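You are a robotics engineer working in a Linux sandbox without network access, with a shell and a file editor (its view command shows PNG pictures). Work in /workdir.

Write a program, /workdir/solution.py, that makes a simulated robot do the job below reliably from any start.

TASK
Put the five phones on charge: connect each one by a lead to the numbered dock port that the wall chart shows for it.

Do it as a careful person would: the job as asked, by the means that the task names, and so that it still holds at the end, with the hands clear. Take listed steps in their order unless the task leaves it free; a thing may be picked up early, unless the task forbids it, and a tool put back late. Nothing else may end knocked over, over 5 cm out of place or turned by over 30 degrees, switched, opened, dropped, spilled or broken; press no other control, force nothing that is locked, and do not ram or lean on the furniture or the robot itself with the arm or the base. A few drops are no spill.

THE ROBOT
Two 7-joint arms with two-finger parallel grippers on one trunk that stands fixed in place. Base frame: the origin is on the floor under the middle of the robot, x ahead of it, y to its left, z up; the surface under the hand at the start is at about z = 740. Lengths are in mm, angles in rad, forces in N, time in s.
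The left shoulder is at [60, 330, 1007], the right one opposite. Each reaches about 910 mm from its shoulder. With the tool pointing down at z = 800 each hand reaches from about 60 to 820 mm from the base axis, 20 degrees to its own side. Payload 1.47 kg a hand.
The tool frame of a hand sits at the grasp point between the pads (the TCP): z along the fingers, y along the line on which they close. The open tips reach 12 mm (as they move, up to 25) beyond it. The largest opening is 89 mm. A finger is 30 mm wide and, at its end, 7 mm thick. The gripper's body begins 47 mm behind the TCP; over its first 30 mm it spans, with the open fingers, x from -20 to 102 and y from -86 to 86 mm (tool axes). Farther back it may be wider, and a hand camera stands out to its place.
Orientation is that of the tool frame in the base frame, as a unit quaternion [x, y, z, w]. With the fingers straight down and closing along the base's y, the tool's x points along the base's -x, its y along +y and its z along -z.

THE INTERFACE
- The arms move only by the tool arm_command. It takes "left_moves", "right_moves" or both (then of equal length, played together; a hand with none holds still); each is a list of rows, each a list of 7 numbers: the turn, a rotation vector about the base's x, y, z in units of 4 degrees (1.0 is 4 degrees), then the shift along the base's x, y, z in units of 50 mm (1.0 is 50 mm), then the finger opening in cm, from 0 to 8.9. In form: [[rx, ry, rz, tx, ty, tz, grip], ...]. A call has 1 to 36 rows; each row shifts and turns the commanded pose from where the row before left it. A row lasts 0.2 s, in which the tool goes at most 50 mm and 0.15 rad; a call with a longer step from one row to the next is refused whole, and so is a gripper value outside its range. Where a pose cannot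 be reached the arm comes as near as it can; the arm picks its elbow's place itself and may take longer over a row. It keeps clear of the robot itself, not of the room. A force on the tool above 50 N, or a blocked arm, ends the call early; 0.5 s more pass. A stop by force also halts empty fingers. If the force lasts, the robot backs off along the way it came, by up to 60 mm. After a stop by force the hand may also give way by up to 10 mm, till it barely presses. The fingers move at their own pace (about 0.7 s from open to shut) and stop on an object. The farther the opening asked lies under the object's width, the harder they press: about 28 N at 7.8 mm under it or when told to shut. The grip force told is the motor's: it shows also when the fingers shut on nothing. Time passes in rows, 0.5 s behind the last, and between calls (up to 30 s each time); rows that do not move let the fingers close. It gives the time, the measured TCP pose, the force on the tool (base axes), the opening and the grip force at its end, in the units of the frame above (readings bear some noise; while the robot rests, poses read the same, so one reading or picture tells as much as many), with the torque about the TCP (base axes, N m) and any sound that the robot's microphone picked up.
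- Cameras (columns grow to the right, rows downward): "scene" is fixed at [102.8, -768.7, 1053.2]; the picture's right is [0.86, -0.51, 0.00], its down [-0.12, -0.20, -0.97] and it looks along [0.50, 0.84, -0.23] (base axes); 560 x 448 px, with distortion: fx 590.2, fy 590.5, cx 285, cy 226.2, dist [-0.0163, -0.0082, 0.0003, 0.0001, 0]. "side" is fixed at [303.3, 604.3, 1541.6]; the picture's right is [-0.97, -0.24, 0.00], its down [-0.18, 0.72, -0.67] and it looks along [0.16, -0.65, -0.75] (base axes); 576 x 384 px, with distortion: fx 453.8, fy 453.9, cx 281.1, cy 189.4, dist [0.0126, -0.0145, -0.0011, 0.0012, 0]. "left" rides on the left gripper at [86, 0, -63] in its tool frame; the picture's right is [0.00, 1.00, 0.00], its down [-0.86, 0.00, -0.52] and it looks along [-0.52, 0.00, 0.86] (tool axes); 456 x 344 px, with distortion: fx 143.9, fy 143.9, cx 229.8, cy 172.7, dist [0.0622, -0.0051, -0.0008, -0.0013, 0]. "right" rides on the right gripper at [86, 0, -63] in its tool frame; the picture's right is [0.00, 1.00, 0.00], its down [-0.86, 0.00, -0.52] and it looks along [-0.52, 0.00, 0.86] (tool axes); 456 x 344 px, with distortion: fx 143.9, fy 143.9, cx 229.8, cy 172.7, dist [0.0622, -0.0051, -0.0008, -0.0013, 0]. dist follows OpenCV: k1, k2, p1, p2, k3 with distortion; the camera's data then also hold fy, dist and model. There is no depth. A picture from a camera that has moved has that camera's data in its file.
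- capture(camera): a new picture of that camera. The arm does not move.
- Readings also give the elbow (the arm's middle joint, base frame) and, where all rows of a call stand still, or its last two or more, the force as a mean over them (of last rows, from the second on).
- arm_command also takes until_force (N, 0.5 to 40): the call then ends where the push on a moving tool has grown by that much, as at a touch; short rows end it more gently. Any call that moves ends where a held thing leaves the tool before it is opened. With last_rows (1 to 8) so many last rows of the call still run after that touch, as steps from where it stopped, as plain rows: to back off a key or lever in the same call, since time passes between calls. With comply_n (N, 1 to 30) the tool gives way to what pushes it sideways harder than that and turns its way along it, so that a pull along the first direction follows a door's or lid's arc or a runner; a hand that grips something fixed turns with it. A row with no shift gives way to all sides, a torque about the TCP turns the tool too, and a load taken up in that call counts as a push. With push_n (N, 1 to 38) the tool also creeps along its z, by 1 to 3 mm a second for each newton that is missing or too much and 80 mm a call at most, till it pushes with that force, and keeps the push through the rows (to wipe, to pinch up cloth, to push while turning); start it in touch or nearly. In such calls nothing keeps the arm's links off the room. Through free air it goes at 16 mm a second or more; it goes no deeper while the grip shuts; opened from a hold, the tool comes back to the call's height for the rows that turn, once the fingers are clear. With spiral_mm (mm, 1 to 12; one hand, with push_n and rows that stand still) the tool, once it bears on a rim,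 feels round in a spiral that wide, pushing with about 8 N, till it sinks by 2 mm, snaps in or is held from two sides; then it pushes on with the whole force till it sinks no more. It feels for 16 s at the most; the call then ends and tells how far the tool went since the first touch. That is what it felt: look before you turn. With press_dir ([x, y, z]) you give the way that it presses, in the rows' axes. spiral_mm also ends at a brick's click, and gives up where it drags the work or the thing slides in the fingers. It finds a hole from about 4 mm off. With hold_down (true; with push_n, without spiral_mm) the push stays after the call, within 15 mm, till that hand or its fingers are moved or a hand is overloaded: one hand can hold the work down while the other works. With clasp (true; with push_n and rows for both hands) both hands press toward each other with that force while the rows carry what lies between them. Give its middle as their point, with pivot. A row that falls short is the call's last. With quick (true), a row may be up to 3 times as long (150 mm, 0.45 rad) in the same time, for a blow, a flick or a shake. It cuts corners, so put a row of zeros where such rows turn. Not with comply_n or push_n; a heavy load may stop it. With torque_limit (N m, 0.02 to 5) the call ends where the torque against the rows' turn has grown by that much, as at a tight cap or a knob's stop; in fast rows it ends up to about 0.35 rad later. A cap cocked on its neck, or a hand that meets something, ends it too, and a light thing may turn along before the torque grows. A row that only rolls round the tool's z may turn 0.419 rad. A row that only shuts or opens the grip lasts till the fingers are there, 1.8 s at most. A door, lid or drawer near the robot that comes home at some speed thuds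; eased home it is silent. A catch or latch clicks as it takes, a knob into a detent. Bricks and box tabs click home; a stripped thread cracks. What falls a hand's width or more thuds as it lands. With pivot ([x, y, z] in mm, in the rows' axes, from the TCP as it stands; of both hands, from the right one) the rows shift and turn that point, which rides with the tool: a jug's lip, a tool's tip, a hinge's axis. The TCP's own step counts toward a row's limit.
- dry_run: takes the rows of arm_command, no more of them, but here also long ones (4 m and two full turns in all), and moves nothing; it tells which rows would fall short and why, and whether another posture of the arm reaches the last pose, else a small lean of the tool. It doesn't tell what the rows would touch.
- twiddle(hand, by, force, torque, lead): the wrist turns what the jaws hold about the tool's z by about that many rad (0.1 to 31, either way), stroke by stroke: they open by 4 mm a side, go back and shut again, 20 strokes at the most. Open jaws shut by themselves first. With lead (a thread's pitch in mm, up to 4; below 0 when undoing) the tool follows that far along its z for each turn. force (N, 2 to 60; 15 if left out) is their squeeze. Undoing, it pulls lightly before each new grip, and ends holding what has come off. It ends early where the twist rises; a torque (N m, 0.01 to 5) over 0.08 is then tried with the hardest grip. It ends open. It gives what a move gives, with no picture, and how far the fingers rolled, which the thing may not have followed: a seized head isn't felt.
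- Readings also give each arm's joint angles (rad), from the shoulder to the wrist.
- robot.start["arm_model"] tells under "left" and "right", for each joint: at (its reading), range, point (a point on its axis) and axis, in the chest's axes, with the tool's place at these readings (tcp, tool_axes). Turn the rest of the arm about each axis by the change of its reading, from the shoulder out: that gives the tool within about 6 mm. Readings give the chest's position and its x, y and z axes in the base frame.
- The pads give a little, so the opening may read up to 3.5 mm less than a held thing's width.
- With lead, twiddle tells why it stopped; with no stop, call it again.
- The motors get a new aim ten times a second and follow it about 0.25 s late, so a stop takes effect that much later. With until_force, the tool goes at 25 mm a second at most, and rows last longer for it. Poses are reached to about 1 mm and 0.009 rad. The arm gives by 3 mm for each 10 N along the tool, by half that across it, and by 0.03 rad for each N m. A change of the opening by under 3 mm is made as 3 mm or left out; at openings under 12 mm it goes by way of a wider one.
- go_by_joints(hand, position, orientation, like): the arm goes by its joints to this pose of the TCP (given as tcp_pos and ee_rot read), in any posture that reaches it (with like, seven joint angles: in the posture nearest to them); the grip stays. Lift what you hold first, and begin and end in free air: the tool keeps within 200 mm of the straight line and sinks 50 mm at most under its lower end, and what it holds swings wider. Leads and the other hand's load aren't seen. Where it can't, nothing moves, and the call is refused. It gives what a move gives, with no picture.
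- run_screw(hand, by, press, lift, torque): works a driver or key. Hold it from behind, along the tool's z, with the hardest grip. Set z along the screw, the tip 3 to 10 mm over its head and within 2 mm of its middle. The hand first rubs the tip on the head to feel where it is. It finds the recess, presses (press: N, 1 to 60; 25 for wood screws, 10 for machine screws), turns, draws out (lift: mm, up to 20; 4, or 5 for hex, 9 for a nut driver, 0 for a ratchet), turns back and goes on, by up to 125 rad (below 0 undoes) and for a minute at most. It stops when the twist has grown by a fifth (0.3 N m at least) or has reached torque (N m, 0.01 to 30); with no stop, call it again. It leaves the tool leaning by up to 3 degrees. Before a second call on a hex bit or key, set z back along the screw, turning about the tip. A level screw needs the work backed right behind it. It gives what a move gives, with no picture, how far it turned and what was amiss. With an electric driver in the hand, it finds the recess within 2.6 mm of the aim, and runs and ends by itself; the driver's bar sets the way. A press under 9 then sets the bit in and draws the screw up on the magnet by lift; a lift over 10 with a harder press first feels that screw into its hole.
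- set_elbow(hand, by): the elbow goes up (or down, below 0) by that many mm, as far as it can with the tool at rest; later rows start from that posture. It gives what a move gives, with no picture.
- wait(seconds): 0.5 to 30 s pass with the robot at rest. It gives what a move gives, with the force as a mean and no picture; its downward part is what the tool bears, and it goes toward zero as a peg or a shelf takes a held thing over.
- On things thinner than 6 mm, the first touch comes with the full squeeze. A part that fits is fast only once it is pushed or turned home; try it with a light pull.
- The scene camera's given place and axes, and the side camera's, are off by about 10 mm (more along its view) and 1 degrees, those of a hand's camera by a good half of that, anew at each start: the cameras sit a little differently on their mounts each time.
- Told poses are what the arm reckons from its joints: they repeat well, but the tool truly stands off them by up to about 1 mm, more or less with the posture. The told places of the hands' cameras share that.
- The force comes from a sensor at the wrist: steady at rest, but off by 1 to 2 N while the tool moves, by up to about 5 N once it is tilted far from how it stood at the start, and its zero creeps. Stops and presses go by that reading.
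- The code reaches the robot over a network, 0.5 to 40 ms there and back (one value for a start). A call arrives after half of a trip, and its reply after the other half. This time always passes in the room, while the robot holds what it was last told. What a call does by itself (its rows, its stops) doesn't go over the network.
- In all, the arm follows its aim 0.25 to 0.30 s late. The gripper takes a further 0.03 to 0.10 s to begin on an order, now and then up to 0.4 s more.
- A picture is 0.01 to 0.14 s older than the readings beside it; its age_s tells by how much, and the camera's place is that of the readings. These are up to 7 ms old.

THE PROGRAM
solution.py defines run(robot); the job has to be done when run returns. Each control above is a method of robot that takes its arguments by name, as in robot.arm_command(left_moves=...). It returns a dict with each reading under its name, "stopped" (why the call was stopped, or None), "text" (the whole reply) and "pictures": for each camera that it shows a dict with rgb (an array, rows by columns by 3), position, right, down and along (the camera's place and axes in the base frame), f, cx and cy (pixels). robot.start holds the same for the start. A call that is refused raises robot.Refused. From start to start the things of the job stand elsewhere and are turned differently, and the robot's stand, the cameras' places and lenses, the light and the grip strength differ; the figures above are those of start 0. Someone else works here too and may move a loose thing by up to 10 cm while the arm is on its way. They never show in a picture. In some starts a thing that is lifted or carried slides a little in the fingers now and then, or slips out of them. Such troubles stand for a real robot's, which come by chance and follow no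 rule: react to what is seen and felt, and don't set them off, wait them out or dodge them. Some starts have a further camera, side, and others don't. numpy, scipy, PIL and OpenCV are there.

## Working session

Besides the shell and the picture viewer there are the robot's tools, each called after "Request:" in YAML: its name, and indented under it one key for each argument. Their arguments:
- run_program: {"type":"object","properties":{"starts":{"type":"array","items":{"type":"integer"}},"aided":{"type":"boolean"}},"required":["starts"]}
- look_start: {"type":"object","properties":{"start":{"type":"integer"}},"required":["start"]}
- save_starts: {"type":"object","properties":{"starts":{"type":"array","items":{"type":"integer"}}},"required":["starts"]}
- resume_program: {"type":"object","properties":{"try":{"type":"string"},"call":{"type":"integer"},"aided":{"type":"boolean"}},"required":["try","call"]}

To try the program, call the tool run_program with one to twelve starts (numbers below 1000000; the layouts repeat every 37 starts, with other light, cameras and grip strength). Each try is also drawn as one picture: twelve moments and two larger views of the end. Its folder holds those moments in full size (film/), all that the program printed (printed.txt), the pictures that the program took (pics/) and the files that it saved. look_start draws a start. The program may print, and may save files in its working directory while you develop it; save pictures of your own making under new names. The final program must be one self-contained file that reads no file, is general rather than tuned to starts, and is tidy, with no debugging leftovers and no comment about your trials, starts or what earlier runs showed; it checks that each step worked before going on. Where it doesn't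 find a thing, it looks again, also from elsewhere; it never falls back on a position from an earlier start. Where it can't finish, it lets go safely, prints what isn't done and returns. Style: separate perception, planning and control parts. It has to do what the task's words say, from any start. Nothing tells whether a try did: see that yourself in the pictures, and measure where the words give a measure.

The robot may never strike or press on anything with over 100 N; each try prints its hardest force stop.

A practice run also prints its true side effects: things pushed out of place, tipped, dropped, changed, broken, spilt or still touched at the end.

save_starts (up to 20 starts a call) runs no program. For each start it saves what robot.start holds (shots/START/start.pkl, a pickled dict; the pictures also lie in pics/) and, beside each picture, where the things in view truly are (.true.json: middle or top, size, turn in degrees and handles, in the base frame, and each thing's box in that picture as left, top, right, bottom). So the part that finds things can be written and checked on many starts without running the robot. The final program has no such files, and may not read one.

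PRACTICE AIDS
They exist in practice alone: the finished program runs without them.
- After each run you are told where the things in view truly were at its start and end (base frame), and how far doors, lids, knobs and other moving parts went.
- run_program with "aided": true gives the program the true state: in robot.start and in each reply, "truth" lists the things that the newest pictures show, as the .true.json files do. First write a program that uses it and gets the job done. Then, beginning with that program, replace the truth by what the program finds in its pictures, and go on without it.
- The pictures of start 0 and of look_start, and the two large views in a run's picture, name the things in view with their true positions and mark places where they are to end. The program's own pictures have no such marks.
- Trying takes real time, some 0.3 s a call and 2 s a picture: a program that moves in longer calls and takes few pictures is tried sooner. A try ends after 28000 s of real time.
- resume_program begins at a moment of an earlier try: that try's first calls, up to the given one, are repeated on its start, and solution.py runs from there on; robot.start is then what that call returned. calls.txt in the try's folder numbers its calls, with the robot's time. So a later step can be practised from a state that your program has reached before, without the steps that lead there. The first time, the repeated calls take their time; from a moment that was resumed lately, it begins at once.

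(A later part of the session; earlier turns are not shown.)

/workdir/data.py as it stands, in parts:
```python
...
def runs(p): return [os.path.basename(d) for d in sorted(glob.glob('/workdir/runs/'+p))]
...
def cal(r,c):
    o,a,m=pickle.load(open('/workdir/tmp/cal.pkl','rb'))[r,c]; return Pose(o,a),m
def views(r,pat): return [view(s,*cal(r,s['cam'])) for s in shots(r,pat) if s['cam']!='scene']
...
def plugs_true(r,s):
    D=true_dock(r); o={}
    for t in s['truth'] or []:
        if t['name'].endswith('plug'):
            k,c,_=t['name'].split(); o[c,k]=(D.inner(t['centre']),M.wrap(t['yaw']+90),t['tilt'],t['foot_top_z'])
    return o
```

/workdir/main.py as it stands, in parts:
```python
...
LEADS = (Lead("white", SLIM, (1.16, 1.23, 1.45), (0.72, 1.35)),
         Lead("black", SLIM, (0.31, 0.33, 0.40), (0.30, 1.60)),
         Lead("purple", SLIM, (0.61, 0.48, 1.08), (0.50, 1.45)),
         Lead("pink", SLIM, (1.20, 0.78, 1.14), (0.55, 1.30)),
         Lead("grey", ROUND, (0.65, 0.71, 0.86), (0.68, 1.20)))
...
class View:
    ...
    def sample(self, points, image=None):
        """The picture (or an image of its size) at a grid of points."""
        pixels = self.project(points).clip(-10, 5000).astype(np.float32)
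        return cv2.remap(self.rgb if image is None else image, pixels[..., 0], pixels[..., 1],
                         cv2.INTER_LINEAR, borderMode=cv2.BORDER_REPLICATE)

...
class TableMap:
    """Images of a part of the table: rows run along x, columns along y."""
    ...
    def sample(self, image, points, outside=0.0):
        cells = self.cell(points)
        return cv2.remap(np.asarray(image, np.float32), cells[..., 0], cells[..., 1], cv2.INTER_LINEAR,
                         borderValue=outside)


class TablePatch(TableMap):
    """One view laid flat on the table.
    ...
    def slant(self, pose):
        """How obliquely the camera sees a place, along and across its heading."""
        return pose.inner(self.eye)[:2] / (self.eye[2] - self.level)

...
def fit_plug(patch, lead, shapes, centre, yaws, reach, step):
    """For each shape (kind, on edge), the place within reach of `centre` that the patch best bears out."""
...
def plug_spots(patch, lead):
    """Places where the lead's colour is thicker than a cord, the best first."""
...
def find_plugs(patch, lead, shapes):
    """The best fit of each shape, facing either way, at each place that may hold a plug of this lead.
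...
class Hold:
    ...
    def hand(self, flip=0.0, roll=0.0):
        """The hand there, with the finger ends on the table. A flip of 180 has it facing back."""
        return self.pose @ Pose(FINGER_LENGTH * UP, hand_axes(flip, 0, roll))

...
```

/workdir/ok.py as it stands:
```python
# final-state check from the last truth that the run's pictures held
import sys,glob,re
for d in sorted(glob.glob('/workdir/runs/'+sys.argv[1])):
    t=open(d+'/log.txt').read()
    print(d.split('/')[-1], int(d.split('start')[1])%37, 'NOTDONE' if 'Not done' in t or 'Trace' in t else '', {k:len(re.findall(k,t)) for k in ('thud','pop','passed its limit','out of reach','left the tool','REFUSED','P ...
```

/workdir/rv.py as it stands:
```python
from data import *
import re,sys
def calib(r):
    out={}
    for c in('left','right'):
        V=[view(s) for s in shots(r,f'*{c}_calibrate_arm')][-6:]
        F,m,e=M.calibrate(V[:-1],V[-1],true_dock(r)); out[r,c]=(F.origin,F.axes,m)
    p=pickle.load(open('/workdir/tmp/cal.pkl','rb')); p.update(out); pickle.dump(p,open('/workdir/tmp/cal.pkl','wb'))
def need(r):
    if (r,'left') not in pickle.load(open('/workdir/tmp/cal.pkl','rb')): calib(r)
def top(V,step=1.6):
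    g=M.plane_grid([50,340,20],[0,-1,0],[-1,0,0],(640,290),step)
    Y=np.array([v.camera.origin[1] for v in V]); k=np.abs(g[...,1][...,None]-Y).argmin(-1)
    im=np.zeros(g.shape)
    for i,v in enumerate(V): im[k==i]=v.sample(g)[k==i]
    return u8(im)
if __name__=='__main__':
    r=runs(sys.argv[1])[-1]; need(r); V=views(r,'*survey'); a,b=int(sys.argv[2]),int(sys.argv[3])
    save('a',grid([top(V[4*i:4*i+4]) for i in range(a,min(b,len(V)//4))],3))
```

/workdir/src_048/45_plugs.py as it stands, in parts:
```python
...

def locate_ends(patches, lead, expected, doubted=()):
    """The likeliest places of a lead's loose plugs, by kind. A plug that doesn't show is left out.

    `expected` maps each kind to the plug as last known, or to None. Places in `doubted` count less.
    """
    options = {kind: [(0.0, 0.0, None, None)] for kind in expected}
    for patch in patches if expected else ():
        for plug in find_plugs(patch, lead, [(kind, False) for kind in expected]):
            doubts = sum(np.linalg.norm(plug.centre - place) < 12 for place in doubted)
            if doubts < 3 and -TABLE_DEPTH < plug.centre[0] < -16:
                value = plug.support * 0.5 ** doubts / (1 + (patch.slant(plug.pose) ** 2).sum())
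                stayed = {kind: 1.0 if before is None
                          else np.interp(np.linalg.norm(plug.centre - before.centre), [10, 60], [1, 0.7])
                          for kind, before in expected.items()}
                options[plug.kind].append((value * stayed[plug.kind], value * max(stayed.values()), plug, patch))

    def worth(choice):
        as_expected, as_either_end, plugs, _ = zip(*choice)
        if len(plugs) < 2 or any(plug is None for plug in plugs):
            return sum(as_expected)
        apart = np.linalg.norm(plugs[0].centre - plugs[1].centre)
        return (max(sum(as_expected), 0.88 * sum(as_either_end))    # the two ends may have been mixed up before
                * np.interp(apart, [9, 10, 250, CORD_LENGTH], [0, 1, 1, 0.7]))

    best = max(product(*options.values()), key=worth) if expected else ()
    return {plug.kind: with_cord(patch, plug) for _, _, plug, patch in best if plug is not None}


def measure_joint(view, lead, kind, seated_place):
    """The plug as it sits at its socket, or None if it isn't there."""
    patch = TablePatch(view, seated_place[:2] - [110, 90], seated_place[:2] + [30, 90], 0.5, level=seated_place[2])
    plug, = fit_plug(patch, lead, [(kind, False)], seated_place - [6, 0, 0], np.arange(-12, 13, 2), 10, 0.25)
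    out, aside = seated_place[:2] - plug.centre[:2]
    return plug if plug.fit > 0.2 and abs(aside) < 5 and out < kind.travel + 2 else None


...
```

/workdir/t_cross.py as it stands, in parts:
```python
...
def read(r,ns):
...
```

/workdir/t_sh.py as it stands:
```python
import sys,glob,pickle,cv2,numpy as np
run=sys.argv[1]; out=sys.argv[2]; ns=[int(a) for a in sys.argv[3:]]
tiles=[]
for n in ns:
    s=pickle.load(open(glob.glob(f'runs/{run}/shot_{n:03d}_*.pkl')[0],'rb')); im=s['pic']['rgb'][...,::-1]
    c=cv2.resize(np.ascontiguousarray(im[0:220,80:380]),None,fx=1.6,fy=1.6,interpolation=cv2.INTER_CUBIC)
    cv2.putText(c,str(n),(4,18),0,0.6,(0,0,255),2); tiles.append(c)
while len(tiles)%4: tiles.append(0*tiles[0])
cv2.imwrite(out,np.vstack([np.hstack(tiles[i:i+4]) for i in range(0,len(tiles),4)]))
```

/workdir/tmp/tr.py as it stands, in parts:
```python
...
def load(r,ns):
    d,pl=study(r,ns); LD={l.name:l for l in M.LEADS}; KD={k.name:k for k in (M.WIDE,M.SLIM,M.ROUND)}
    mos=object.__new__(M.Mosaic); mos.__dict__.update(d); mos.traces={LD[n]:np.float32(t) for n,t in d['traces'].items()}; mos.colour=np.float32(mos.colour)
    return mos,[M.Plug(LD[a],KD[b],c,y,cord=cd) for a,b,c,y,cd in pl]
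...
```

```bash
cd /workdir && python ok.py '048*'; python sm.py '048_start550' | cut -c1-330; python sm.py '048_start587' | cut -c1-330
```

```text
048_start454 10  {'out of reach': 1, 'SWAP FAILED': 1}
048_start472 28  {}
048_start513 32  {}
048_start550 32 NOTDONE {'left the tool': 1, 'PRESS': 1, 'SWAP FAILED': 2}
048_start587 32 NOTDONE {'passed its limit': 1, 'SWAP FAILED': 1}
048_start624 32  {}
== 048_start550
S16
TANGLE pi/pu:292,129 pu/pi:184,194 pi/pu:366,344 pi/pu:85,352? gr/pu:240,240? pu/gr:296,177 pi/pi:98,98
 blw[-125 208]#24 grw#25 grr[-82 -164]#26 bls#27 puw#28 pus#29
piW [-72 0] #30 I [-78 -47] -18 0.82 err [0 0] -180 RELAY to [-72 0] rest 0.4 w 15.8
piS [-72 -52] #31 #32 I [-102 -66] -55 0.8 err [-0 0] -179 RELAY to [-72 -52] rest 0.1 w 13.0
 grw#33 whw#34 whs#35 S36
TANGLE pi/pu:258,178 pu/pi:231,195 pi/pu:146,288 pi/pu:322,319 pi/pi:102,102
TANGLE comb piS/piW piS/puS piS/puW piW/puS puW/piW piS/piW
piS [-55 -67.6] #44 I [-72 -51.3] -22 0.82 err [0 0] -179 RELAY to [-55 -67.6] rest 0.0 w 12.2
piW [-110 -41.6] #45 I [-64 -2] 19 0.85 err [0 0] -180 RELAY to [-105 -13.6] rest -0.2 w 15.8
piS [-55 -5.2] #46 #47 I [-101 -54] -21 0.82 err [0 0] -180 RELAY to [-45 14.8] rest -0.1 w 12.2 SWAPPED
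piS [-55 -15.6] #48 I [-45 14] -1 0.83 err [0 1] -180
 pus[-105 46.4]#49
piS [-55 46.8] #50 #51 I [-78 15] -9 0.83 err [0 1] -180 RELAY to [-45 70.8] rest 0.2 w 12.2 SWAPPED
piS [-55 36.4] #52 I [-44 71] 0 0.83 err [0 -0] -180
puW [-110 62.4] #53 I [-99 88] 23 0.88 RELAY to [-115 106.4] rest 0.1 w 15.8 run [30 -0]
piS [-55 98.8] #54 I [-55 70] -3 0.83 err [0 -0] -180 RELAY to [-85 130.8] rest 0.1 w 12.2 SWAPPED
piW [-55 -67.6] #55 I [-77 -22] -21 0.84 err [0 0] -180 RELAY to [-55 -63.6] rest 0.0 w 15.8
 pus[-105 -5.6]#56
piW [-55 -5.2] #57 I [-57 -62] -20 0.85 err [0 0] -180 RELAY to [-55 26.8] rest 0.0 w 15.8 SWAPPED
puW [-55 67.6] #58 I [-115 101] 27 0.9 RELAY to [-125 59.6] rest 0.3 w 16.9 c 21 run [-95 7] S59
puW [-55 67.6] #63 I [-115 99] 27 0.89 RELAY to [-115 55.6] rest 0.4 w 17.3 c 50 run [6] S64
puW [-55 67.6] #68 I [-115 53.8] 0 0.87 RELAY to [-125 95.6] rest 0.1 w 17.3 c 81 run [-95 -0] S69 SWAP FAILED
puW [-72 8] #73 I [-118 60] 1 0.86 RELAY to [-145 44.1] rest 0.1 w 17.3 c 22 run [-99 -3] S74
piS [-72 40] #78 I [-69 80] 18 0.86 err [-0 0] -180 RELAY to [-62 44] rest 0.1 w 12.2
 pus#79
piW [-125 54.7] #80 I [-53 26] 7 0.85 err [0 -1] -180 RELAY to [-165 54.7] rest -0.1 w 15.8 run [36]
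puW [-125 80] #81 I [-112 60] 25 0.86 RELAY to [-115 48] rest -0.1 w 15.8 run [12]
piW [-72 104] #82 I [-158 55] 28 0.89 err [0 1] -180 [740.0, 750.0] S83
piW [-72 104] #87 I [-158 55] 28 0.9 err [0 1] -180 [740.0, 750.0] S88
piS [-72 65.7] #92 I [-143 28] 15 0.91 err [0 -0] -180 S93
piS [-72 65.4] #97 I [-143 28] 16 0.9 err [0 -0] 179 S98
piS [-72 65.6] #102 I [-143 28] 16 0.92 err [0 -0] 179 RELAY to [-125 97.6] rest 3.7 w 3.6 c 168 run [-73 11.4] S103
piW [-98 116] #107 I [-64 120] 17 0.89 err [0 0] -180 RELAY to [-98 128] rest 0.0 w 15.8 run [42]
puW [-72 104] #108 #109 I [-101 89] 13 0.88 RELAY to [-62 108] rest 0.0 w 15.8 c 2 run [42]
 puw[-62 100]#110 S111
TANGLE pi/pu:86,115? pi/pu:113,142 pu/pi:243,260
TANGLE comb puW/piS
 puw[-45 -7.6]#119
piS [-110 10.4] #120 #121 I [-77 50] -2 0.86 err [-0 -0] -180 RELAY to [-105 54.4] rest 0.1 w 12.2
puW [-55 46.8] #122 #123 I [-64 0] -19 0.81 RELAY to [-55 86.8] rest 0.1 w 15.8 SWAPPED
 puw#124
piW [-72 104] #125 I [-120 114.8] 45 0.89 err [0 0] -179 RELAY to [-72 104] rest 0.3 w 15.8
piS [-72 52] #126 #127 I [-86 57] -23 0.86 err [0 -0] -179 RELAY to [-72 56] rest 0.2 w 12.2 S128
TANGLE pi/pu:112,142 pu/pi:159,334 pi/pu:286,208 pu/pi:264,186 pi/pi:102,102
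TANGLE comb piW/piS piW/puW puW/piS puS/piW piS/puS piS/piW
piW [-55 119.6] #136 I [-70 102] 24 0.87 err [0 0] -180 RELAY to [-55 119.6] rest 0.0 w 15.8
piS [-110 93.6] #137 I [-63 55] -23 0.85 err [0 -0] -180 RELAY to [-105 81.6] rest 0.1 w 13.0
piW [-55 57.2] #138 #139 I [-93 114] 20 0.86 err [-0 -0] -180 RELAY to [-55 105.2] rest 0.4 w 15.8 c 3 SWAP FAILED
piS [-72 52] #140 #141 I [-87 85] -23 0.87 err [0 -0] -180 RELAY to [-62 60] rest 0.8 w 12.2 run [24 -0]
puW [-72 0] #142 #143 I [-60 5] -33 0.8 RELAY to [-72 4] rest -0.1 w 15.8 S144
TANGLE pi/pu:121,134 pu/pi:157,316 pi/pu:256,218 pu/pi:274,186 pi/pi:93,93
 grR#152 puS#153
puW #154 #155 I [-36 -2] -25 0.81 GRIP rest 0.0 w 15.8 SEATED (0, 0) [8.3 0.6 -0.5]
grW #156 I [-55 -93] 14 0.81 RELAY to [-132 -56] rest -0.1 w 15.8 c 35 run [12]
grW #157 #158 I [-104 -61] 9 0.79
piS [-72 52] #159 I [-74 18] 59 EDGE 0.88 err [0 0] 179 [739.0, 754.0] RELAY to [-72 52] rest 0.2 w 7.9
piS [-72 52] #160 I [-66 36] 44 EDGE 0.87 err [-0 -0] 179 [739.0, 754.0] RELAY to [-72 52] rest 0.2 w 10.4 S161
 grW#165
piS #166 #167 I [-88 30] 37 EDGE 0.86 err [0 0] -90 [740.0, 754.0] RELAY to [-72 52] rest 0.1 w 7.9
piS #168 I [-68 36] 20 EDGE 0.85 err [-0 0] 179 [740.0, 753.0] RELAY to [-72 52] rest -0.2 w 7.9
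piS #169 I [-77 65] 29 0.72 [739.0, 754.0] GRIP rest 0.1 w 10.4 S170
piS #174 I [-65 41] 12 EDGE 0.9 err [-0 -0] 178 [740.0, 753.0] RELAY to [-72 52] rest -0.2 w 7.9
piS #175 I [-76 68] 29 EDGE 0.87 err [0 -0] -9 [740.0, 753.0] RELAY to [-72 52] rest 0.2 w 7.9
piS #176 I [-67 39] 7 EDGE 0.86 err [-0 -0] -180 [740.0, 753.0] RELAY to [-72 52] rest -0.1 w 7.9
piS #177 I [-75 67] 29 EDGE 0.86 err [-0 -0] -12 [740.0, 753.0] RELAY to [-72 52] rest 0.1 w 7.9
piS #178 I [-66 37] 5 EDGE 0.86 err [-0 -0] -171 [740.0, 753.0] RELAY to [-72 52] rest -0.1 w 7.9
piS #179 I [-75 68] 28 EDGE 0.86 err [-0 0] -8 [740.0, 753.0] RELAY to [-72 52] rest 0.0 w 7.9
piS #180 I [-66 39] 5 EDGE 0.85 err [-0 -0] -170 [740.0, 753.0] RELAY to [-72 52] rest 0.0 w 7.9
piS #181 I [-74 67] 26 EDGE 0.85 err [0 0] -8 [740.0, 753.0] RELAY to [-72 52] rest 0.0 w 7.9
piS #182 I [-67 38] 5 EDGE 0.87 err [0 -0] -170 [740.0, 753.0] RELAY to [-72 52] rest 0.1 w 7.9
piS #183 I [-75 68] 27 EDGE 0.85 err [0 -0] -10 [740.0, 753.0] RELAY to [-72 52] rest 0.1 w 7.9
piS #184 I [-66 37] 3 EDGE 0.86 err [-0 -0] -170 [740.0, 753.0] RELAY to [-72 52] rest 0.0 w 7.9
piS #185 I [-75 69.6] 28 EDGE 0.84 [740.0, 753.0] RELAY to [-72 52] rest 0.0 w 7.9
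piS #186 I [-67 38] 2 EDGE 0.85 err [0 -0] -171 [740.0, 753.0] RELAY to [-72 52] rest 0.0 w 7.9
piS #187 I [-75 68] 27 EDGE 0.85 err [0 0] -87 [740.0, 753.0] RELAY to [-72 52] rest 0.2 w 7.9
piS #188 I [-68 37] -2 EDGE 0.85 err [0 0.2] -170 [740.0, 753.0] RELAY to [-72 52] rest 0.2 w 7.9
piS #189 I [-75 67] 26 EDGE 0.85 err [-0 0] -90 [740.0, 753.0] RELAY to [-72 52] rest -0.1 w 7.9
piS #190 I [-71 36] -2 EDGE 0.87 err [-0 -0] -90 [740.0, 753.0] RELAY to [-72 52] rest 0.1 w 7.9
piS #191 I [-75 68] 26 EDGE 0.85 err [0 -0] -90 [740.0, 754.0] RELAY to [-72 52] rest 0.0 w 7.9
piS #192 I [-69 36] -2 EDGE 0.86 err [0 0] 179 [740.0, 753.0] RELAY to [-72 52] rest -0.1 w 7.9 !!#1421 stopped in row 2 (left hand): the held t
piS #193 I [-78 68] 25 EDGE 0.86 err [-0 0.1] -90 [740.0, 754.0] RELAY to [-72 52] rest 0.3 w 7.9
piS #194 I [-67 37] -2 EDGE 0.86 err [-0 -0] -170 [740.0, 753.0] RELAY to [-72 52] rest 0.0 w 7.9
piS #195 I [-77 71] 29 EDGE 0.86 err [-0 0] -90 [740.0, 753.0] RELAY to [-72 52] rest 0.0 w 7.9
piS #196 I [-71 38] 0 EDGE 0.91 err [-0 -0] -145 [739.0, 755.0] RELAY to [-72 52] rest 0.1 w 7.9
piS #197 I [-75 67] 22 EDGE 0.86 err [0 0] -90 [739.0, 754.0] RELAY to [-72 52] rest 0.2 w 7.9
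piS #198 I [-71 39] 2 EDGE 0.93 err [0 -0.6] -140 [738.0, 758.0] RELAY to [-72 52] rest 0.1 w 7.9 PRESS puS True (np.float64(2.2), -10.0) Not done: whS. Not done: whW. Not done: blS. Not done: blW. Not seen to be home: puS. Not done: piS. Not done: piW.
REAL 3529 cpu 213
== 048_start587
S16
TANGLE pi/pu:292,129 pu/pi:182,193 pi/pu:364,342 pi/pu:86,350 pu/gr:236,242 pu/gr:294,178 pi/pi:98,98
 blw[-125 208]#24 grw#25 grr#26 bls#27 puw#28 pus#29
piW [-72 0] #30 I [-78 -47] -18 0.76 err [1 1] -180 RELAY to [-72 0] rest 0.2 w 15.9
piS [-72 -52] #31 #32 I [-101 -70] -52 0.74 err [0 0] -180 RELAY to [-72 -52] rest 0.1 w 12.4
 grw#33 whw#34 whs#35 S36 blw[-125 232]#45
grR [-125 20] #46 #47 INSPECT False [-118.6 233] 6 0.38 err [5.5 -404.5] -9 S48
 blw[-125 208]#62 S63 blw[-125 231.4]#72
grR [-125 20] #73 #74 INSPECT False [-119.6 232.1] 7 0.48 err [-0.5 -403.7] -10 S75
TANGLE pi/pu:257,180 pu/pi:230,199 pi/pu:144,292 pi/pu:325,322 pi/pi:101,101
TANGLE comb piS/piW piS/puS piS/puW piW/puS puW/piW piS/piW
piS [-55 -67.6] #107 I [-72 -51] -23 0.76 err [0 0] -180 RELAY to [-55 -67.6] rest 0.3 w 12.4
piW [-110 -41.6] #108 I [-64 -1] 19 0.77 err [2 0] -180 RELAY to [-105 -13.6] rest 0.0 w 15.9
piS [-55 -5.2] #109 #110 I [-100 -56.8] -22 0.77 err [1 0.5] -180 RELAY to [-45 14.8] rest 0.2 w 12.4 SWAPPED
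piS [-55 -15.6] #111 I [-45 13] -1 0.77 err [1 0] -180
 pus[-105 46.4]#112
piS [-55 46.8] #113 #114 I [-79 15] -12 0.75 err [1 1] -179 RELAY to [-45 70.8] rest 0.1 w 12.4 SWAPPED
piS [-55 36.4] #115 I [-45 70] 0 0.82 err [1 -0] -180
puW [-110 62.4] #116 I [-98 87] 20 0.86 RELAY to [-115 106.4] rest 0.0 w 15.9 run [36 -0]
piS [-55 98.8] #117 I [-55 68] -3 0.84 err [1 0] -180 RELAY to [-85 130.8] rest -0.1 w 12.4 SWAPPED
piW [-55 -67.6] #118 I [-76 -21.7] -21 0.76 err [1 0] -180 RELAY to [-55 -63.6] rest 0.1 w 15.9
 pus[-105 -5.6]#119
piW [-55 -5.2] #120 I [-56 -61] -21 0.77 err [0 0] -180 RELAY to [-55 26.8] rest 0.3 w 15.9 SWAPPED
puW [-55 67.6] #121 I [-115 102] 27 0.88 RELAY to [-55 67.6] rest -0.2 w 17.3 c 3 run [-95 6] S122
puW [-55 67.6] #136 I [-57 64.1] 0 0.82 RELAY to [-115 43.6] rest -0.1 w 15.9 c 5 run [42]
piW [-110 41.6] #137 I [-36 25] 7 0.78 err [2 0] -180 RELAY to [-165 25.6] rest -0.1 w 15.9
puW [-55 5.2] #138 I [-122 46] -8 0.76 RELAY to [-55 -2.8] rest 0.2 w 15.9 SWAP FAILED
piW [-72 68.7] #139 #140 I [-132 1] -14 0.65 err [1 0] -178 S141
grR [-72 -156] #145 INSPECT False [-97.1 -0.8] -18 0.25 err [76.8 -151.6] 15 S146
puS [-72 -52] #150 I [-92 -9] -159 0.78 err [0 1] 174 S151
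 blw[-125 208]#155
grR [-72 -156] #156 INSPECT False [-97.6 -0.6] -18 0.22 err [77.3 -151.6] 15 S157
piW [-72 69.5] #171 I [-132 1] -14 0.66 err [1 0] -178 S172
 blw[-125 232]#181
piS [-125 104] #182 I [-73 90] 20 0.87 err [1 0.3] -180 RELAY to [-165 108] rest 0.1 w 12.4
puS [-125 96] #183 I [-55 -4] -6 0.93 err [-35 -10] 21 RELAY to [-115 96] rest 0.0 w 15.9 run [36] S184
 blw[-125 208]#188
grR [-72 -156] #189 I [-145 19.3] 37 0.23 err [-54 -194.6] -40 RELAY to [-72 -156] rest 0.0 w 3.2 run [-37 6.3] S190
 puw#194
piW [-72 104] #195 I [-162 40] 8 0.81 err [1 0] -179 RELAY to [-72 104] rest 0.1 w 15.9
piS [-72 52] #196 #197 I [-107 131] 25 0.88 err [0 -0] -180 RELAY to [-72 52] rest -0.1 w 12.4
puS [-72 -32.3] #198 I [-36 -155] -27 0.76 RELAY to [-72 -32.3] rest 0.0 w 12.4 run [-24 -0]
grW [-72 -42.9] #199 I [-52 -181] 10 0.8 err [3 3] -31 RELAY to [-72 -70.9] rest 0.2 w 20.8 run [30 -0] S200
grW [-72 -104] #204 I [-90 -72] 30 0.71 err [6 1] -27 RELAY to [-62 -60] rest 1.7 w 9.2 run [-39 2] S205
piW [-72 127.2] #209 I [-76 103] 26 0.89 err [1 -0] -180 RELAY to [-62 123.2] rest 0.0 w 15.9
puS [-72 44] #210 I [-70 -31] 13 0.78 !!#1053 stopped in row 2 (left hand): the force RELAY to [-62 72] rest 3.0 w 0.0 run [-30 -0] S211
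 grr[-62 -64]#215
grW [-125 -64] #216 #217 I [-36 -36] 12 0.81 err [2 -0] 1 RELAY to [-125 -76] rest 0.0 w 19.7 run [18 -0] S218
Stopped: GiveUp('dev abort') Not done: whS. Not done: whW. Not done: blS. Not done: blW. Not done: puS. Not done: puW. Not done: piS. Not done: piW. Not done: grR. Not done: grW.
REAL 2197 cpu 251
```

```bash
cd /workdir && grep -n "STATE\|shot" runs/048_start587/log.txt | sed -n 16,75p | cut -c1-260; python t_sh.py 048_start587 tmp/a.png 16 17 26 35 36 37 38 39 40 41 42 47
```

```text
54:   #39 shot 16 right survey
56:   #41 shot 17 right survey
61:   #46 shot 18 left survey
63:   #48 shot 19 left survey
65:   #50 shot 20 left survey
67:   #52 shot 21 left survey
72:   #57 shot 22 right survey
74:   #59 shot 23 right survey
76:STATE whS -59,252,-16 | whW -44,305,-16 | blS -98,100,-36 | blW -67,143,-36 | puS -73,-12,20<pi | puW -111,32,16<pi | piS -94,-93,-34 WRONG(array([-92.9, -92.7,   4.5]), 148.0) | piW -81,-49,-2 WRONG(array([-78.9, -48.7,   4.5]), 177.0) | grR -104,-221,-38<
82:   #64 shot 24 left inspect
96:STATE whS -59,253,-16 | whW -44,305,-16 | blS -98,99,-36 | blW -123,207,-1 | puS -73,-12,20<pi | puW -112,33,18<pi | piS -94,-93,-34 WRONG(array([-92.9, -92.7,   4.5]), 148.0) | piW -81,-49,-2 WRONG(array([-78.9, -48.7,   4.5]), 177.0) | grR -104,-221,-38<p
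101:   #79 shot 25 right inspect
115:STATE whS -59,253,-16 | whW -44,305,-16 | blS -98,99,-36 | blW -123,207,-1 | puS -73,-12,20<pi | puW -112,33,18<pi | piS -94,-92,-32 WRONG(array([-92.9, -92.7,   4.5]), 148.0) | piW -81,-49,-2 WRONG(array([-78.9, -48.7,   4.5]), 177.0) | grR -104,-221,-38<
118:   #92 shot 26 right inspect
132:STATE whS -59,253,-16 | whW -44,305,-16 | blS -98,99,-36 | blW -123,207,-1 | puS -73,-12,20<pi | puW -112,33,18<pi | piS -94,-92,-32 WRONG(array([-92.9, -92.7,   4.5]), 148.0) | piW -81,-49,-2 WRONG(array([-78.9, -48.7,   4.5]), 177.0) | grR -72,-169,-1<pu
137:   #107 shot 27 left inspect
151:STATE whS -59,253,-16 | whW -44,305,-16 | blS -72,157,0 | blW -123,207,0 | puS -73,-12,20<pi | puW -111,32,14<pi | piS -94,-92,-32 WRONG(array([-92.9, -92.7,   4.5]), 148.0) | piW -81,-49,-2 WRONG(array([-78.9, -48.7,   4.5]), 177.0) | grR -72,-169,-1<pu |
154:   #120 shot 28 left inspect
168:STATE whS -59,253,-16 | whW -44,305,-16 | blS -72,157,0 | blW -123,207,0 | puS -73,-12,22<pi | puW -73,103,0<pi WRONG(array([-70.9, 103.3,   4.5]), 21.0) | piS -94,-92,-32 WRONG(array([-93.9, -90.7,   4.5]), 145.0) | piW -81,-49,-4 WRONG(array([-78.9, -48.
171:   #133 shot 29 left inspect
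185:STATE whS -59,253,-16 | whW -44,305,-16 | blS -72,157,0 | blW -123,207,0 | puS -72,54,1<pi WRONG(array([-66.9,  53.3,   4.5]), 20.0) | puW -73,103,24<pi | piS -95,-90,-36 WRONG(array([-96.9, -81.7,   4.5]), 134.0) | piW -80,-49,-4 WRONG(array([-76.9, -46.7
190:   #148 shot 30 right inspect
204:STATE whS -59,253,-16 | whW -44,305,-16 | blS -72,157,0 | blW -123,207,0 | puS -70,52,22<pi | puW -73,103,24<pi | piS -98,-83,-46 WRONG(array([-100.9,  -70.7,    4.5]), 128.0) | piW -71,1,-1 WRONG(array([-69.9,   1.3,   4.5]), -180.0) | grR -72,-169,-1<pu 
207:   #161 shot 31 right inspect
209:   #163 shot 32 right inspect
223:STATE whS -59,253,-16 | whW -44,305,-16 | blS -72,157,0 | blW -123,207,0 | puS -69,53,28<pi | puW -73,103,24<pi | piS -73,-52,-0 WRONG(array([-71.9, -50.7,   4.5]), 157.0) | piW -71,1,0 WRONG(array([-68.9,   1.3,   4.5]), -175.0) | grR -72,-169,-1<pu | grW
226:   #176 shot 33 right inspect
240:STATE whS -59,253,-16 | whW -44,305,-16 | blS -72,157,0 | blW -123,207,0 | puS -69,53,28<pi | puW -73,103,24<pi | piS -73,-52,-22 WRONG(array([-71.9, -50.7,   4.5]), 157.0) | piW -71,1,0 WRONG(array([-68.9,   1.3,   4.5]), -175.0) | grR -72,-169,-1<pu | gr
245:   #191 shot 34 left inspect
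259:STATE whS -60,253,-18 | whW -72,329,-0 | blS -72,157,0 | blW -122,210,-2 | puS -69,53,28<pi | puW -73,103,24<pi | piS -73,-52,-22 WRONG(array([-71.9, -50.7,   4.5]), 157.0) | piW -71,1,0 WRONG(array([-68.9,   1.3,   4.5]), -175.0) | grR -72,-169,-1<pu | gr
262:   #204 shot 35 left inspect
277:   #217 shot 36 left survey
279:   #219 shot 37 left survey
284:   #224 shot 38 right survey
286:   #226 shot 39 right survey
288:   #228 shot 40 right survey
290:   #230 shot 41 right survey
295:   #235 shot 42 left survey
297:   #237 shot 43 left survey
299:   #239 shot 44 left survey
300:STATE whS -73,276,0 | whW -72,330,0 | blS -73,156,0 | blW -122,209,-2 | puS -68,53,24<pi | puW -74,103,24<pi | piS -73,-52,-22 WRONG(array([-71.9, -50.7,   4.5]), 157.0) | piW -70,1,4 WRONG(array([-68.9,   1.3,   4.5]), -175.0) | grR -117,210,2<pu WRONG(ar
303:   #241 shot 45 left inspect
317:STATE whS -72,277,4 | whW -72,330,0 | blS -73,156,0 | blW -125,232,-1 | puS -68,53,24<pi | puW -74,103,22<pi | piS -73,-52,-22 WRONG(array([-71.9, -50.7,   4.5]), 157.0) | piW -70,1,4 WRONG(array([-68.9,   1.3,   4.5]), -175.0) | grR -117,210,2<pu<bl WRONG
320:   #254 shot 46 left inspect
322:   #256 shot 47 left inspect
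325:   #258 shot 48 left survey
327:   #260 shot 49 left survey
332:   #265 shot 50 right survey
334:   #267 shot 51 right survey
336:   #269 shot 52 right survey
338:   #271 shot 53 right survey
343:   #276 shot 54 left survey
345:   #278 shot 55 left survey
347:   #280 shot 56 left survey
349:   #282 shot 57 left survey
351:   #284 shot 58 left survey
353:   #286 shot 59 left survey
358:   #291 shot 60 right survey
360:   #293 shot 61 right survey
361:STATE whS -73,276,0 | whW -72,329,-2 | blS -75,157,6 | blW -124,232,6 | puS -69,53,24<pi | puW -74,102,22<pi | piS -73,-51,-24 WRONG(array([-71.9, -50.7,   4.5]), 157.0) | piW -71,1,4 WRONG(array([-68.9,   1.3,   4.5]), -175.0) | grR -73,-169,-4<pu<bl | gr
```

View /workdir/tmp/a.png

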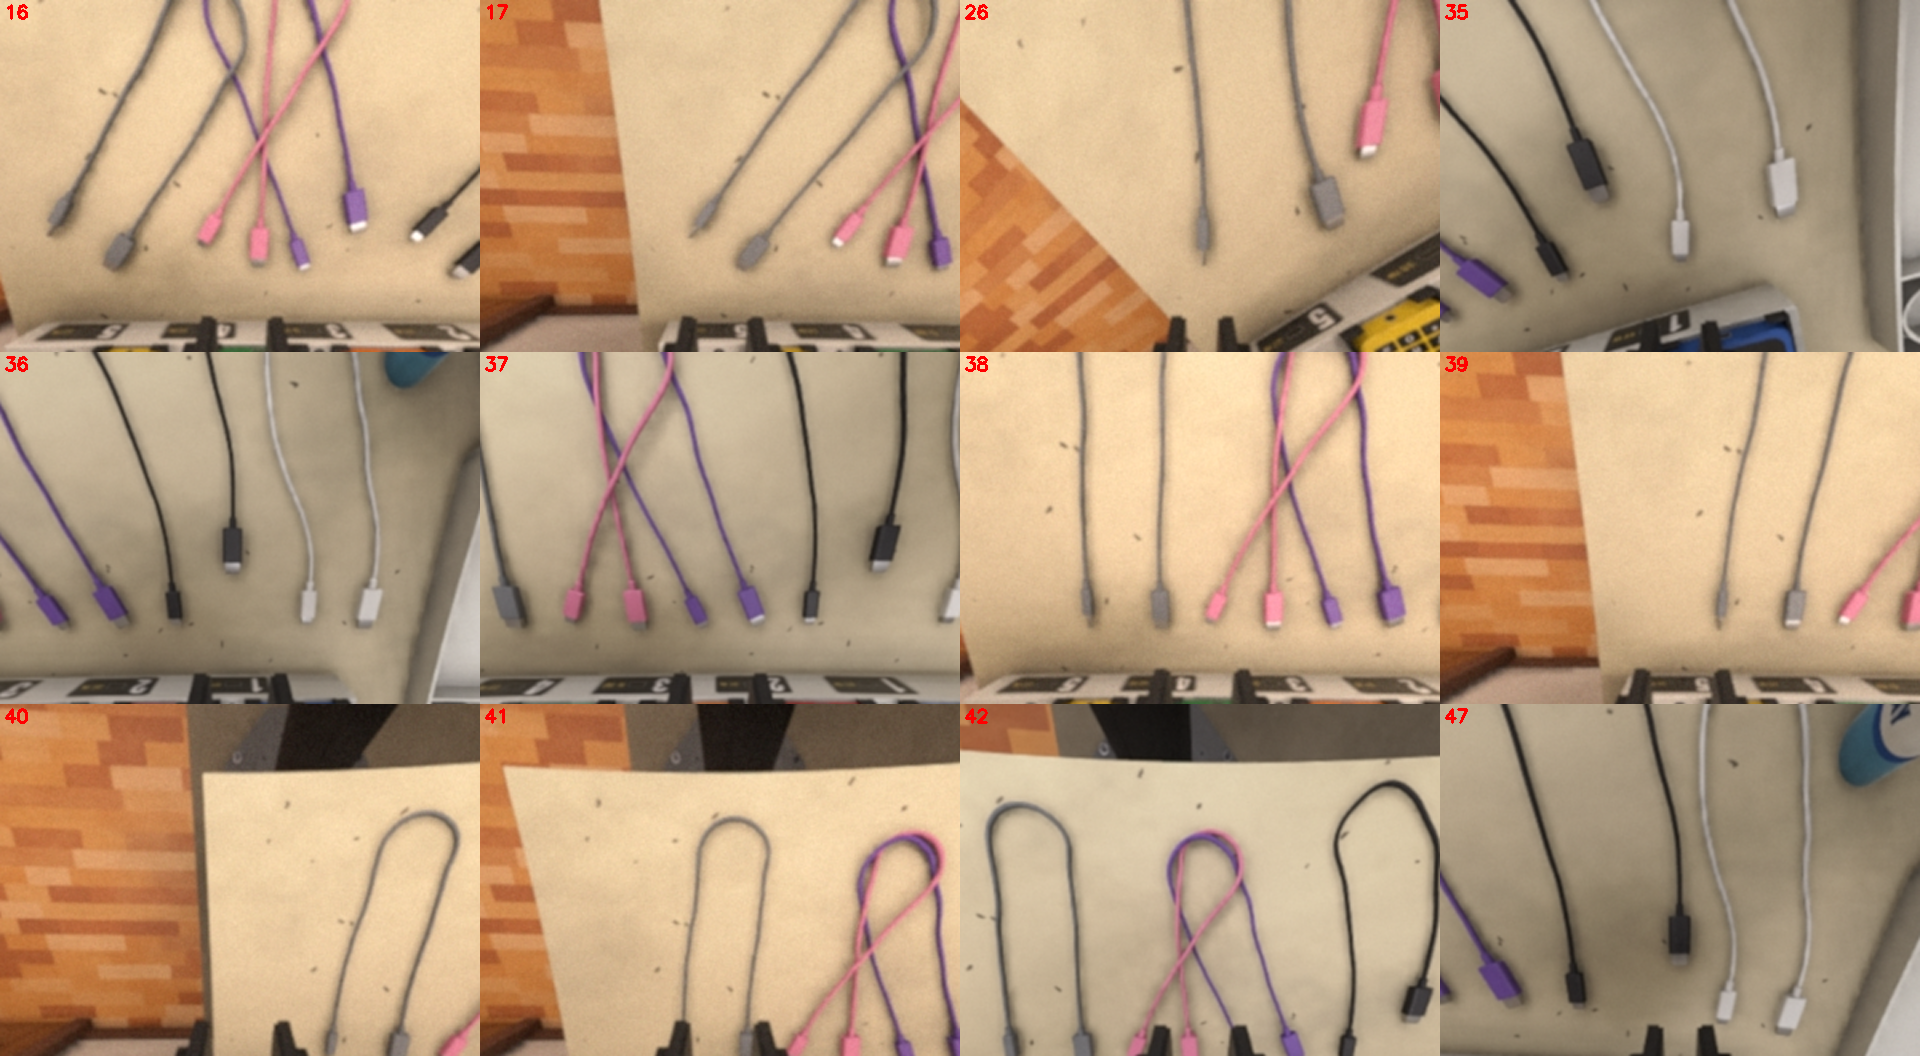

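```bash
cd /workdir && cat > t_gr.py <<'EOF'
from t_cross import *
r=sys.argv[1]; need(r); G=M.LEADS[4]; tiles=[]
for n in map(int,sys.argv[2:]):
    v=views(r,f'{n:03d}_*')[0]; y=v.hand.origin[1]; P=M.TablePatch(v,(-280,y-150),(0,y+150),.8); T=plugs_true(r,v.shot)
    t=T.get(('grey','round'))
    size=round(8/P.step)|1; thick=cv2.blur(cv2.blur(P.evidence[G],(size,size)),(size,size))
    print(n,'true',t and t[0].round(),'thick',t and thick[np.linalg.norm((P.grid-t[0])[...,:2],axis=-1)<10].max(initial=-9).round(2),'spots',[s[:2].round().tolist() for s in M.plug_spots(P,G)])
    if t is not None and abs(t[0][1]-y)<140:
        f=M.fit_plug(P,G,[(M.ROUND,False)],t[0],t[1]+np.arange(-10,11,2),5,.5)[0]; print('    fit at truth',round(f.fit,2),round(f.support),'colour',P.sample(P.colour,(f.centre-[2,0,0])[None,None])[0,0])
    for p in M.find_plugs(P,G,[(M.ROUND,False)]): print('   ',p.centre[:2].round(),round(p.yaw),round(p.fit,2),round(p.support))
    tiles.append(np.vstack([u8(P.colour[150:,:,::-1]*150),np.dstack([u8(128+127*P.evidence[G][150:])]*3)])[:,:370])
cv2.imwrite('tmp/a.png',np.hstack(tiles))
EOF
python t_gr.py 048_start587 16 17 36 38 39
```

```text
16 true [-104. -221.    4.] thick 0.46 spots [[-72.0, -177.0], [-114.0, -215.0], [-86.0, -166.0], [-205.0, -72.0]]
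    [ -72. -176.] -34 0.77 426
    [ -76. -174.] 146 0.73 336
    [ -78. -173.] 146 0.75 353
    [ -74. -175.] -34 0.72 403
17 true [-104. -221.    4.] thick 0.44 spots [[-71.0, -177.0], [-108.0, -218.0], [-86.0, -166.0], [-203.0, -74.0]]
    fit at truth 0.38 124 colour [0.71 0.76 0.91]
    [ -77. -172.] 144 0.71 277
    [ -73. -176.] -36 0.69 338
    [-104. -221.] -38 0.37 213
    [-108. -217.] 144 0.3 118
    [ -78. -172.] 144 0.71 287
    [ -74. -175.] -36 0.66 329
36 true [ -72. -169.    4.] thick -9.0 spots [[-166.0, 64.0]]
38 true [ -72. -169.    4.] thick 0.52 spots [[-70.0, -104.0], [-73.0, -170.0]]
    fit at truth 0.17 76 colour [0.64 0.7  0.86]
    [ -68. -104.] 0 0.75 364
    [ -74. -104.] -180 0.71 280
39 true [ -72. -169.    4.] thick 0.36 spots [[-73.0, -103.0], [-73.0, -169.0]]
    fit at truth 0.17 64 colour [0.66 0.71 0.87]
    [ -69. -103.] 2 0.75 427
    [ -75. -103.] -180 0.67 322
```

View /workdir/tmp/a.png

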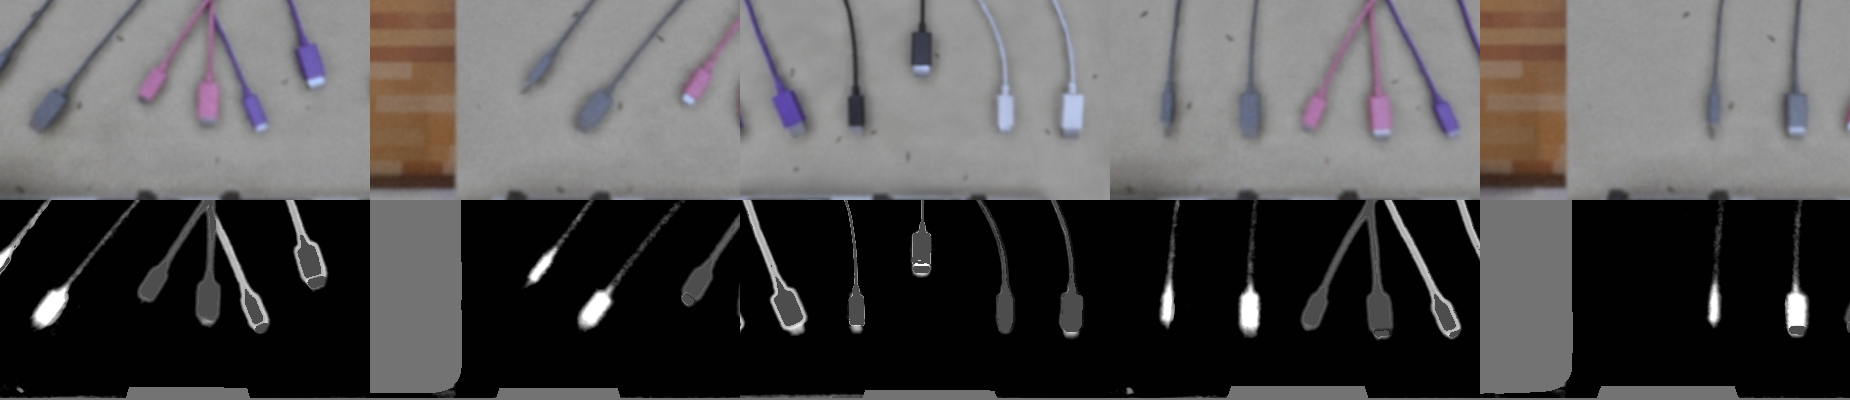

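```bash
cd /workdir && cp src/45_plugs.py tmp/45_048.py && cp src_044/50_plan.py src/50_plan.py && python - <<'EOF'
new=open('/workdir/tmp/45_048.py').read(); old=open('/workdir/src_044/45_plugs.py').read()
cut=lambda s:(s.index('def locate_ends'),s.index('def measure_joint'))
i,j=cut(old); a,b=cut(new)
open('/workdir/src/45_plugs.py','w').write(old[:i]+new[a:b]+old[j:])
EOF
python mk.py; diff src_044/45_plugs.py src/45_plugs.py | wc -l; cat rv.py | head -30; ls -d runs/*/ | while read d; do ls $d | grep -q shot_016 && echo $d; done | sed 's#runs/##; s#_start.*##' | uniq -c | tr '\n' ' '; python -c "
import pickle; c=pickle.load(open('/workdir/tmp/cal.pkl','rb')); import collections; print(collections.Counter(k[0][:3] for k in c))"
```

```text
34
from data import *
import re,sys
def calib(r):
    out={}
    for c in('left','right'):
        V=[view(s) for s in shots(r,f'*{c}_calibrate_arm')][-6:]
        F,m,e=M.calibrate(V[:-1],V[-1],true_dock(r)); out[r,c]=(F.origin,F.axes,m)
    p=pickle.load(open('/workdir/tmp/cal.pkl','rb')); p.update(out); pickle.dump(p,open('/workdir/tmp/cal.pkl','wb'))
def need(r):
    if (r,'left') not in pickle.load(open('/workdir/tmp/cal.pkl','rb')): calib(r)
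def top(V,step=1.6):
    g=M.plane_grid([50,340,20],[0,-1,0],[-1,0,0],(640,290),step)
    Y=np.array([v.camera.origin[1] for v in V]); k=np.abs(g[...,1][...,None]-Y).argmin(-1)
    im=np.zeros(g.shape)
    for i,v in enumerate(V): im[k==i]=v.sample(g)[k==i]
    return u8(im)
if __name__=='__main__':
    r=runs(sys.argv[1])[-1]; need(r); V=views(r,'*survey'); a,b=int(sys.argv[2]),int(sys.argv[3])
    save('a',grid([top(V[4*i:4*i+4]) for i in range(a,min(b,len(V)//4))],3))
      2 009       1 010       6 011       4 012       4 013       4 014       6 015       4 016       4 017       1 018      10 019       4 020       6 021       4 022       4 023      12 024      12 025       2 026      12 027      12 028      12 029       1 031       1 032       1 033       1 034       1 035       1 036       1 039       1 040       1 041      12 042       8 044       4 045       1 046      12 047       6 048 Counter({'024': 24, '025': 24, '028': 24, '042': 24, '027': 24, '029': 24, '019': 20, '044': 16, '011': 12, '015': 12, '021': 12, '013': 8, '014': 8, '016': 8, '017': 8, '023': 8, '020': 4, '022': 4, '026': 4, '047': 4, '010': 2, '012': 2, '048': 2})
```

```bash
cd /workdir && cat > t_gr2.py <<'EOF'
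from t_cross import *
import copy
G=M.LEADS[4]; out=[]
R=[x for p in ('024*','025*','027*','028*','029*','042*','044*','047*','048*') for x in runs(p)]
part=int(sys.argv[1])
if part<0:
    for r in R: need(r)
    sys.exit()
for r in R[part::2]:
    fs=sorted(glob.glob(f'runs/{r}/shot_*.pkl')); names=[os.path.basename(f) for f in fs]
    first=[int(n[5:8]) for n in names if 'survey' in n][:4]
    insp=min(int(n[5:8]) for n in names if 'inspect' in n)
    second=[int(n[5:8]) for n in names if 'survey' in n and int(n[5:8])>insp][:4]
    for g,ns in enumerate((first,second)):
        V=[views(r,f'{n:03d}_*')[0] for n in ns]; T={}; Ps=[]
        for v in V:
            T.update(plugs_true(r,v.shot)); y=v.hand.origin[1]; P=M.TablePatch(v,(-280,y-150),(0,y+150),.8)
            P.evidence={k:np.float16(P.evidence[k]) for k in (G,'metal')}; P.evidence={getattr(k,'name',k):e for k,e in P.evidence.items()}
            P.traces={'grey':np.float16(P.traces[G])}; P.colour=P.known=P.taken=P.grid=None; Ps.append(P)
        if ('grey','round') in T and T['grey','round'][0][2]<15: out.append((r,g,T,Ps))
pickle.dump(out,open(f'tmp/grey{part}.pkl','wb'))
EOF
time python t_gr2.py -1; (python t_gr2.py 0 &) ; time python t_gr2.py 1; sleep 8; ls -la tmp/grey?.pkl
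```

```text
-rw-r--r-- 1 agent agent 309034692 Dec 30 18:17 tmp/grey0.pkl
-rw-r--r-- 1 agent agent 309039484 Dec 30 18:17 tmp/grey1.pkl
real	0m22.394s
user	0m28.753s
sys	0m1.433s

real	0m48.351s
user	0m41.596s
sys	0m6.146s
```

```bash
cd /workdir && cat > t_gr3.py <<'EOF'
from t_cross import *
G=M.LEADS[4]; part=int(sys.argv[1]); D=pickle.load(open(f'tmp/grey{part}.pkl','rb'))
box=M.plug_boxes
def cyl(kind,on_edge,slant):
    if kind is not M.ROUND: return box(kind,on_edge,slant)
    b=box(kind,on_edge,slant*[1,0]); k=np.hypot(1,slant[1])
    return [(m,s,e,h*k) for m,s,e,h in b]
res=[]
for r,g,T,Ps in D:
    t=T['grey','round']; row=[r,g]
    for P in Ps:
        P.grid=M.TableMap(P.low,P.high,P.step,P.level).grid
        P.evidence={G:np.float32(P.evidence['grey']),'metal':np.float32(P.evidence['metal'])}; P.traces={G:np.float32(P.traces['grey'])}
    for mode in (box,cyl):
        M.plug_boxes=mode
        F=[M.fit_plug(P,G,[(M.ROUND,False)],t[0],t[1]+np.arange(-6,7,2),4,.5)[0] for P in Ps if abs(t[0][1]-P.low[1]-150)<140]
        row.append(round(max([f.fit for f in F],default=-1),2))
    res.append(row)
pickle.dump(res,open(f'tmp/greyres{part}.pkl','wb'))
EOF
(python t_gr3.py 0 &) ; python t_gr3.py 1; sleep 3; python - <<'EOF'
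import pickle,numpy as np
R=sum((pickle.load(open(f'/workdir/tmp/greyres{i}.pkl','rb')) for i in (0,1)),[])
R.sort(key=lambda r:r[2]); print(len(R)); print(R[:16]); print(np.percentile([r[2:] for r in R],[5,25,50,75],axis=0))
EOF
```

```text
196
[['048_start587', 1, 0.17, 0.43], ['029_start240', 1, 0.24, 0.45], ['025_start139', 1, 0.28, 0.53], ['029_start240', 0, 0.29, 0.37], ['024_start114', 0, 0.29, 0.37], ['047_start334', 0, 0.3, 0.36], ['047_start336', 0, 0.3, 0.38], ['042_start331', 1, 0.3, 0.51], ['047_start338', 0, 0.31, 0.47], ['025_start133', 1, 0.31, 0.5], ['029_start237', 0, 0.31, 0.39], ['048_start624', 1, 0.31, 0.55], ['029_start236', 1, 0.32, 0.55], ['047_start334', 1, 0.32, 0.52], ['047_start439', 1, 0.32, 0.5], ['048_start513', 1, 0.32, 0.51]]
[[0.31   0.4075]
 [0.38   0.51  ]
 [0.44   0.58  ]
 [0.5    0.64  ]]
```

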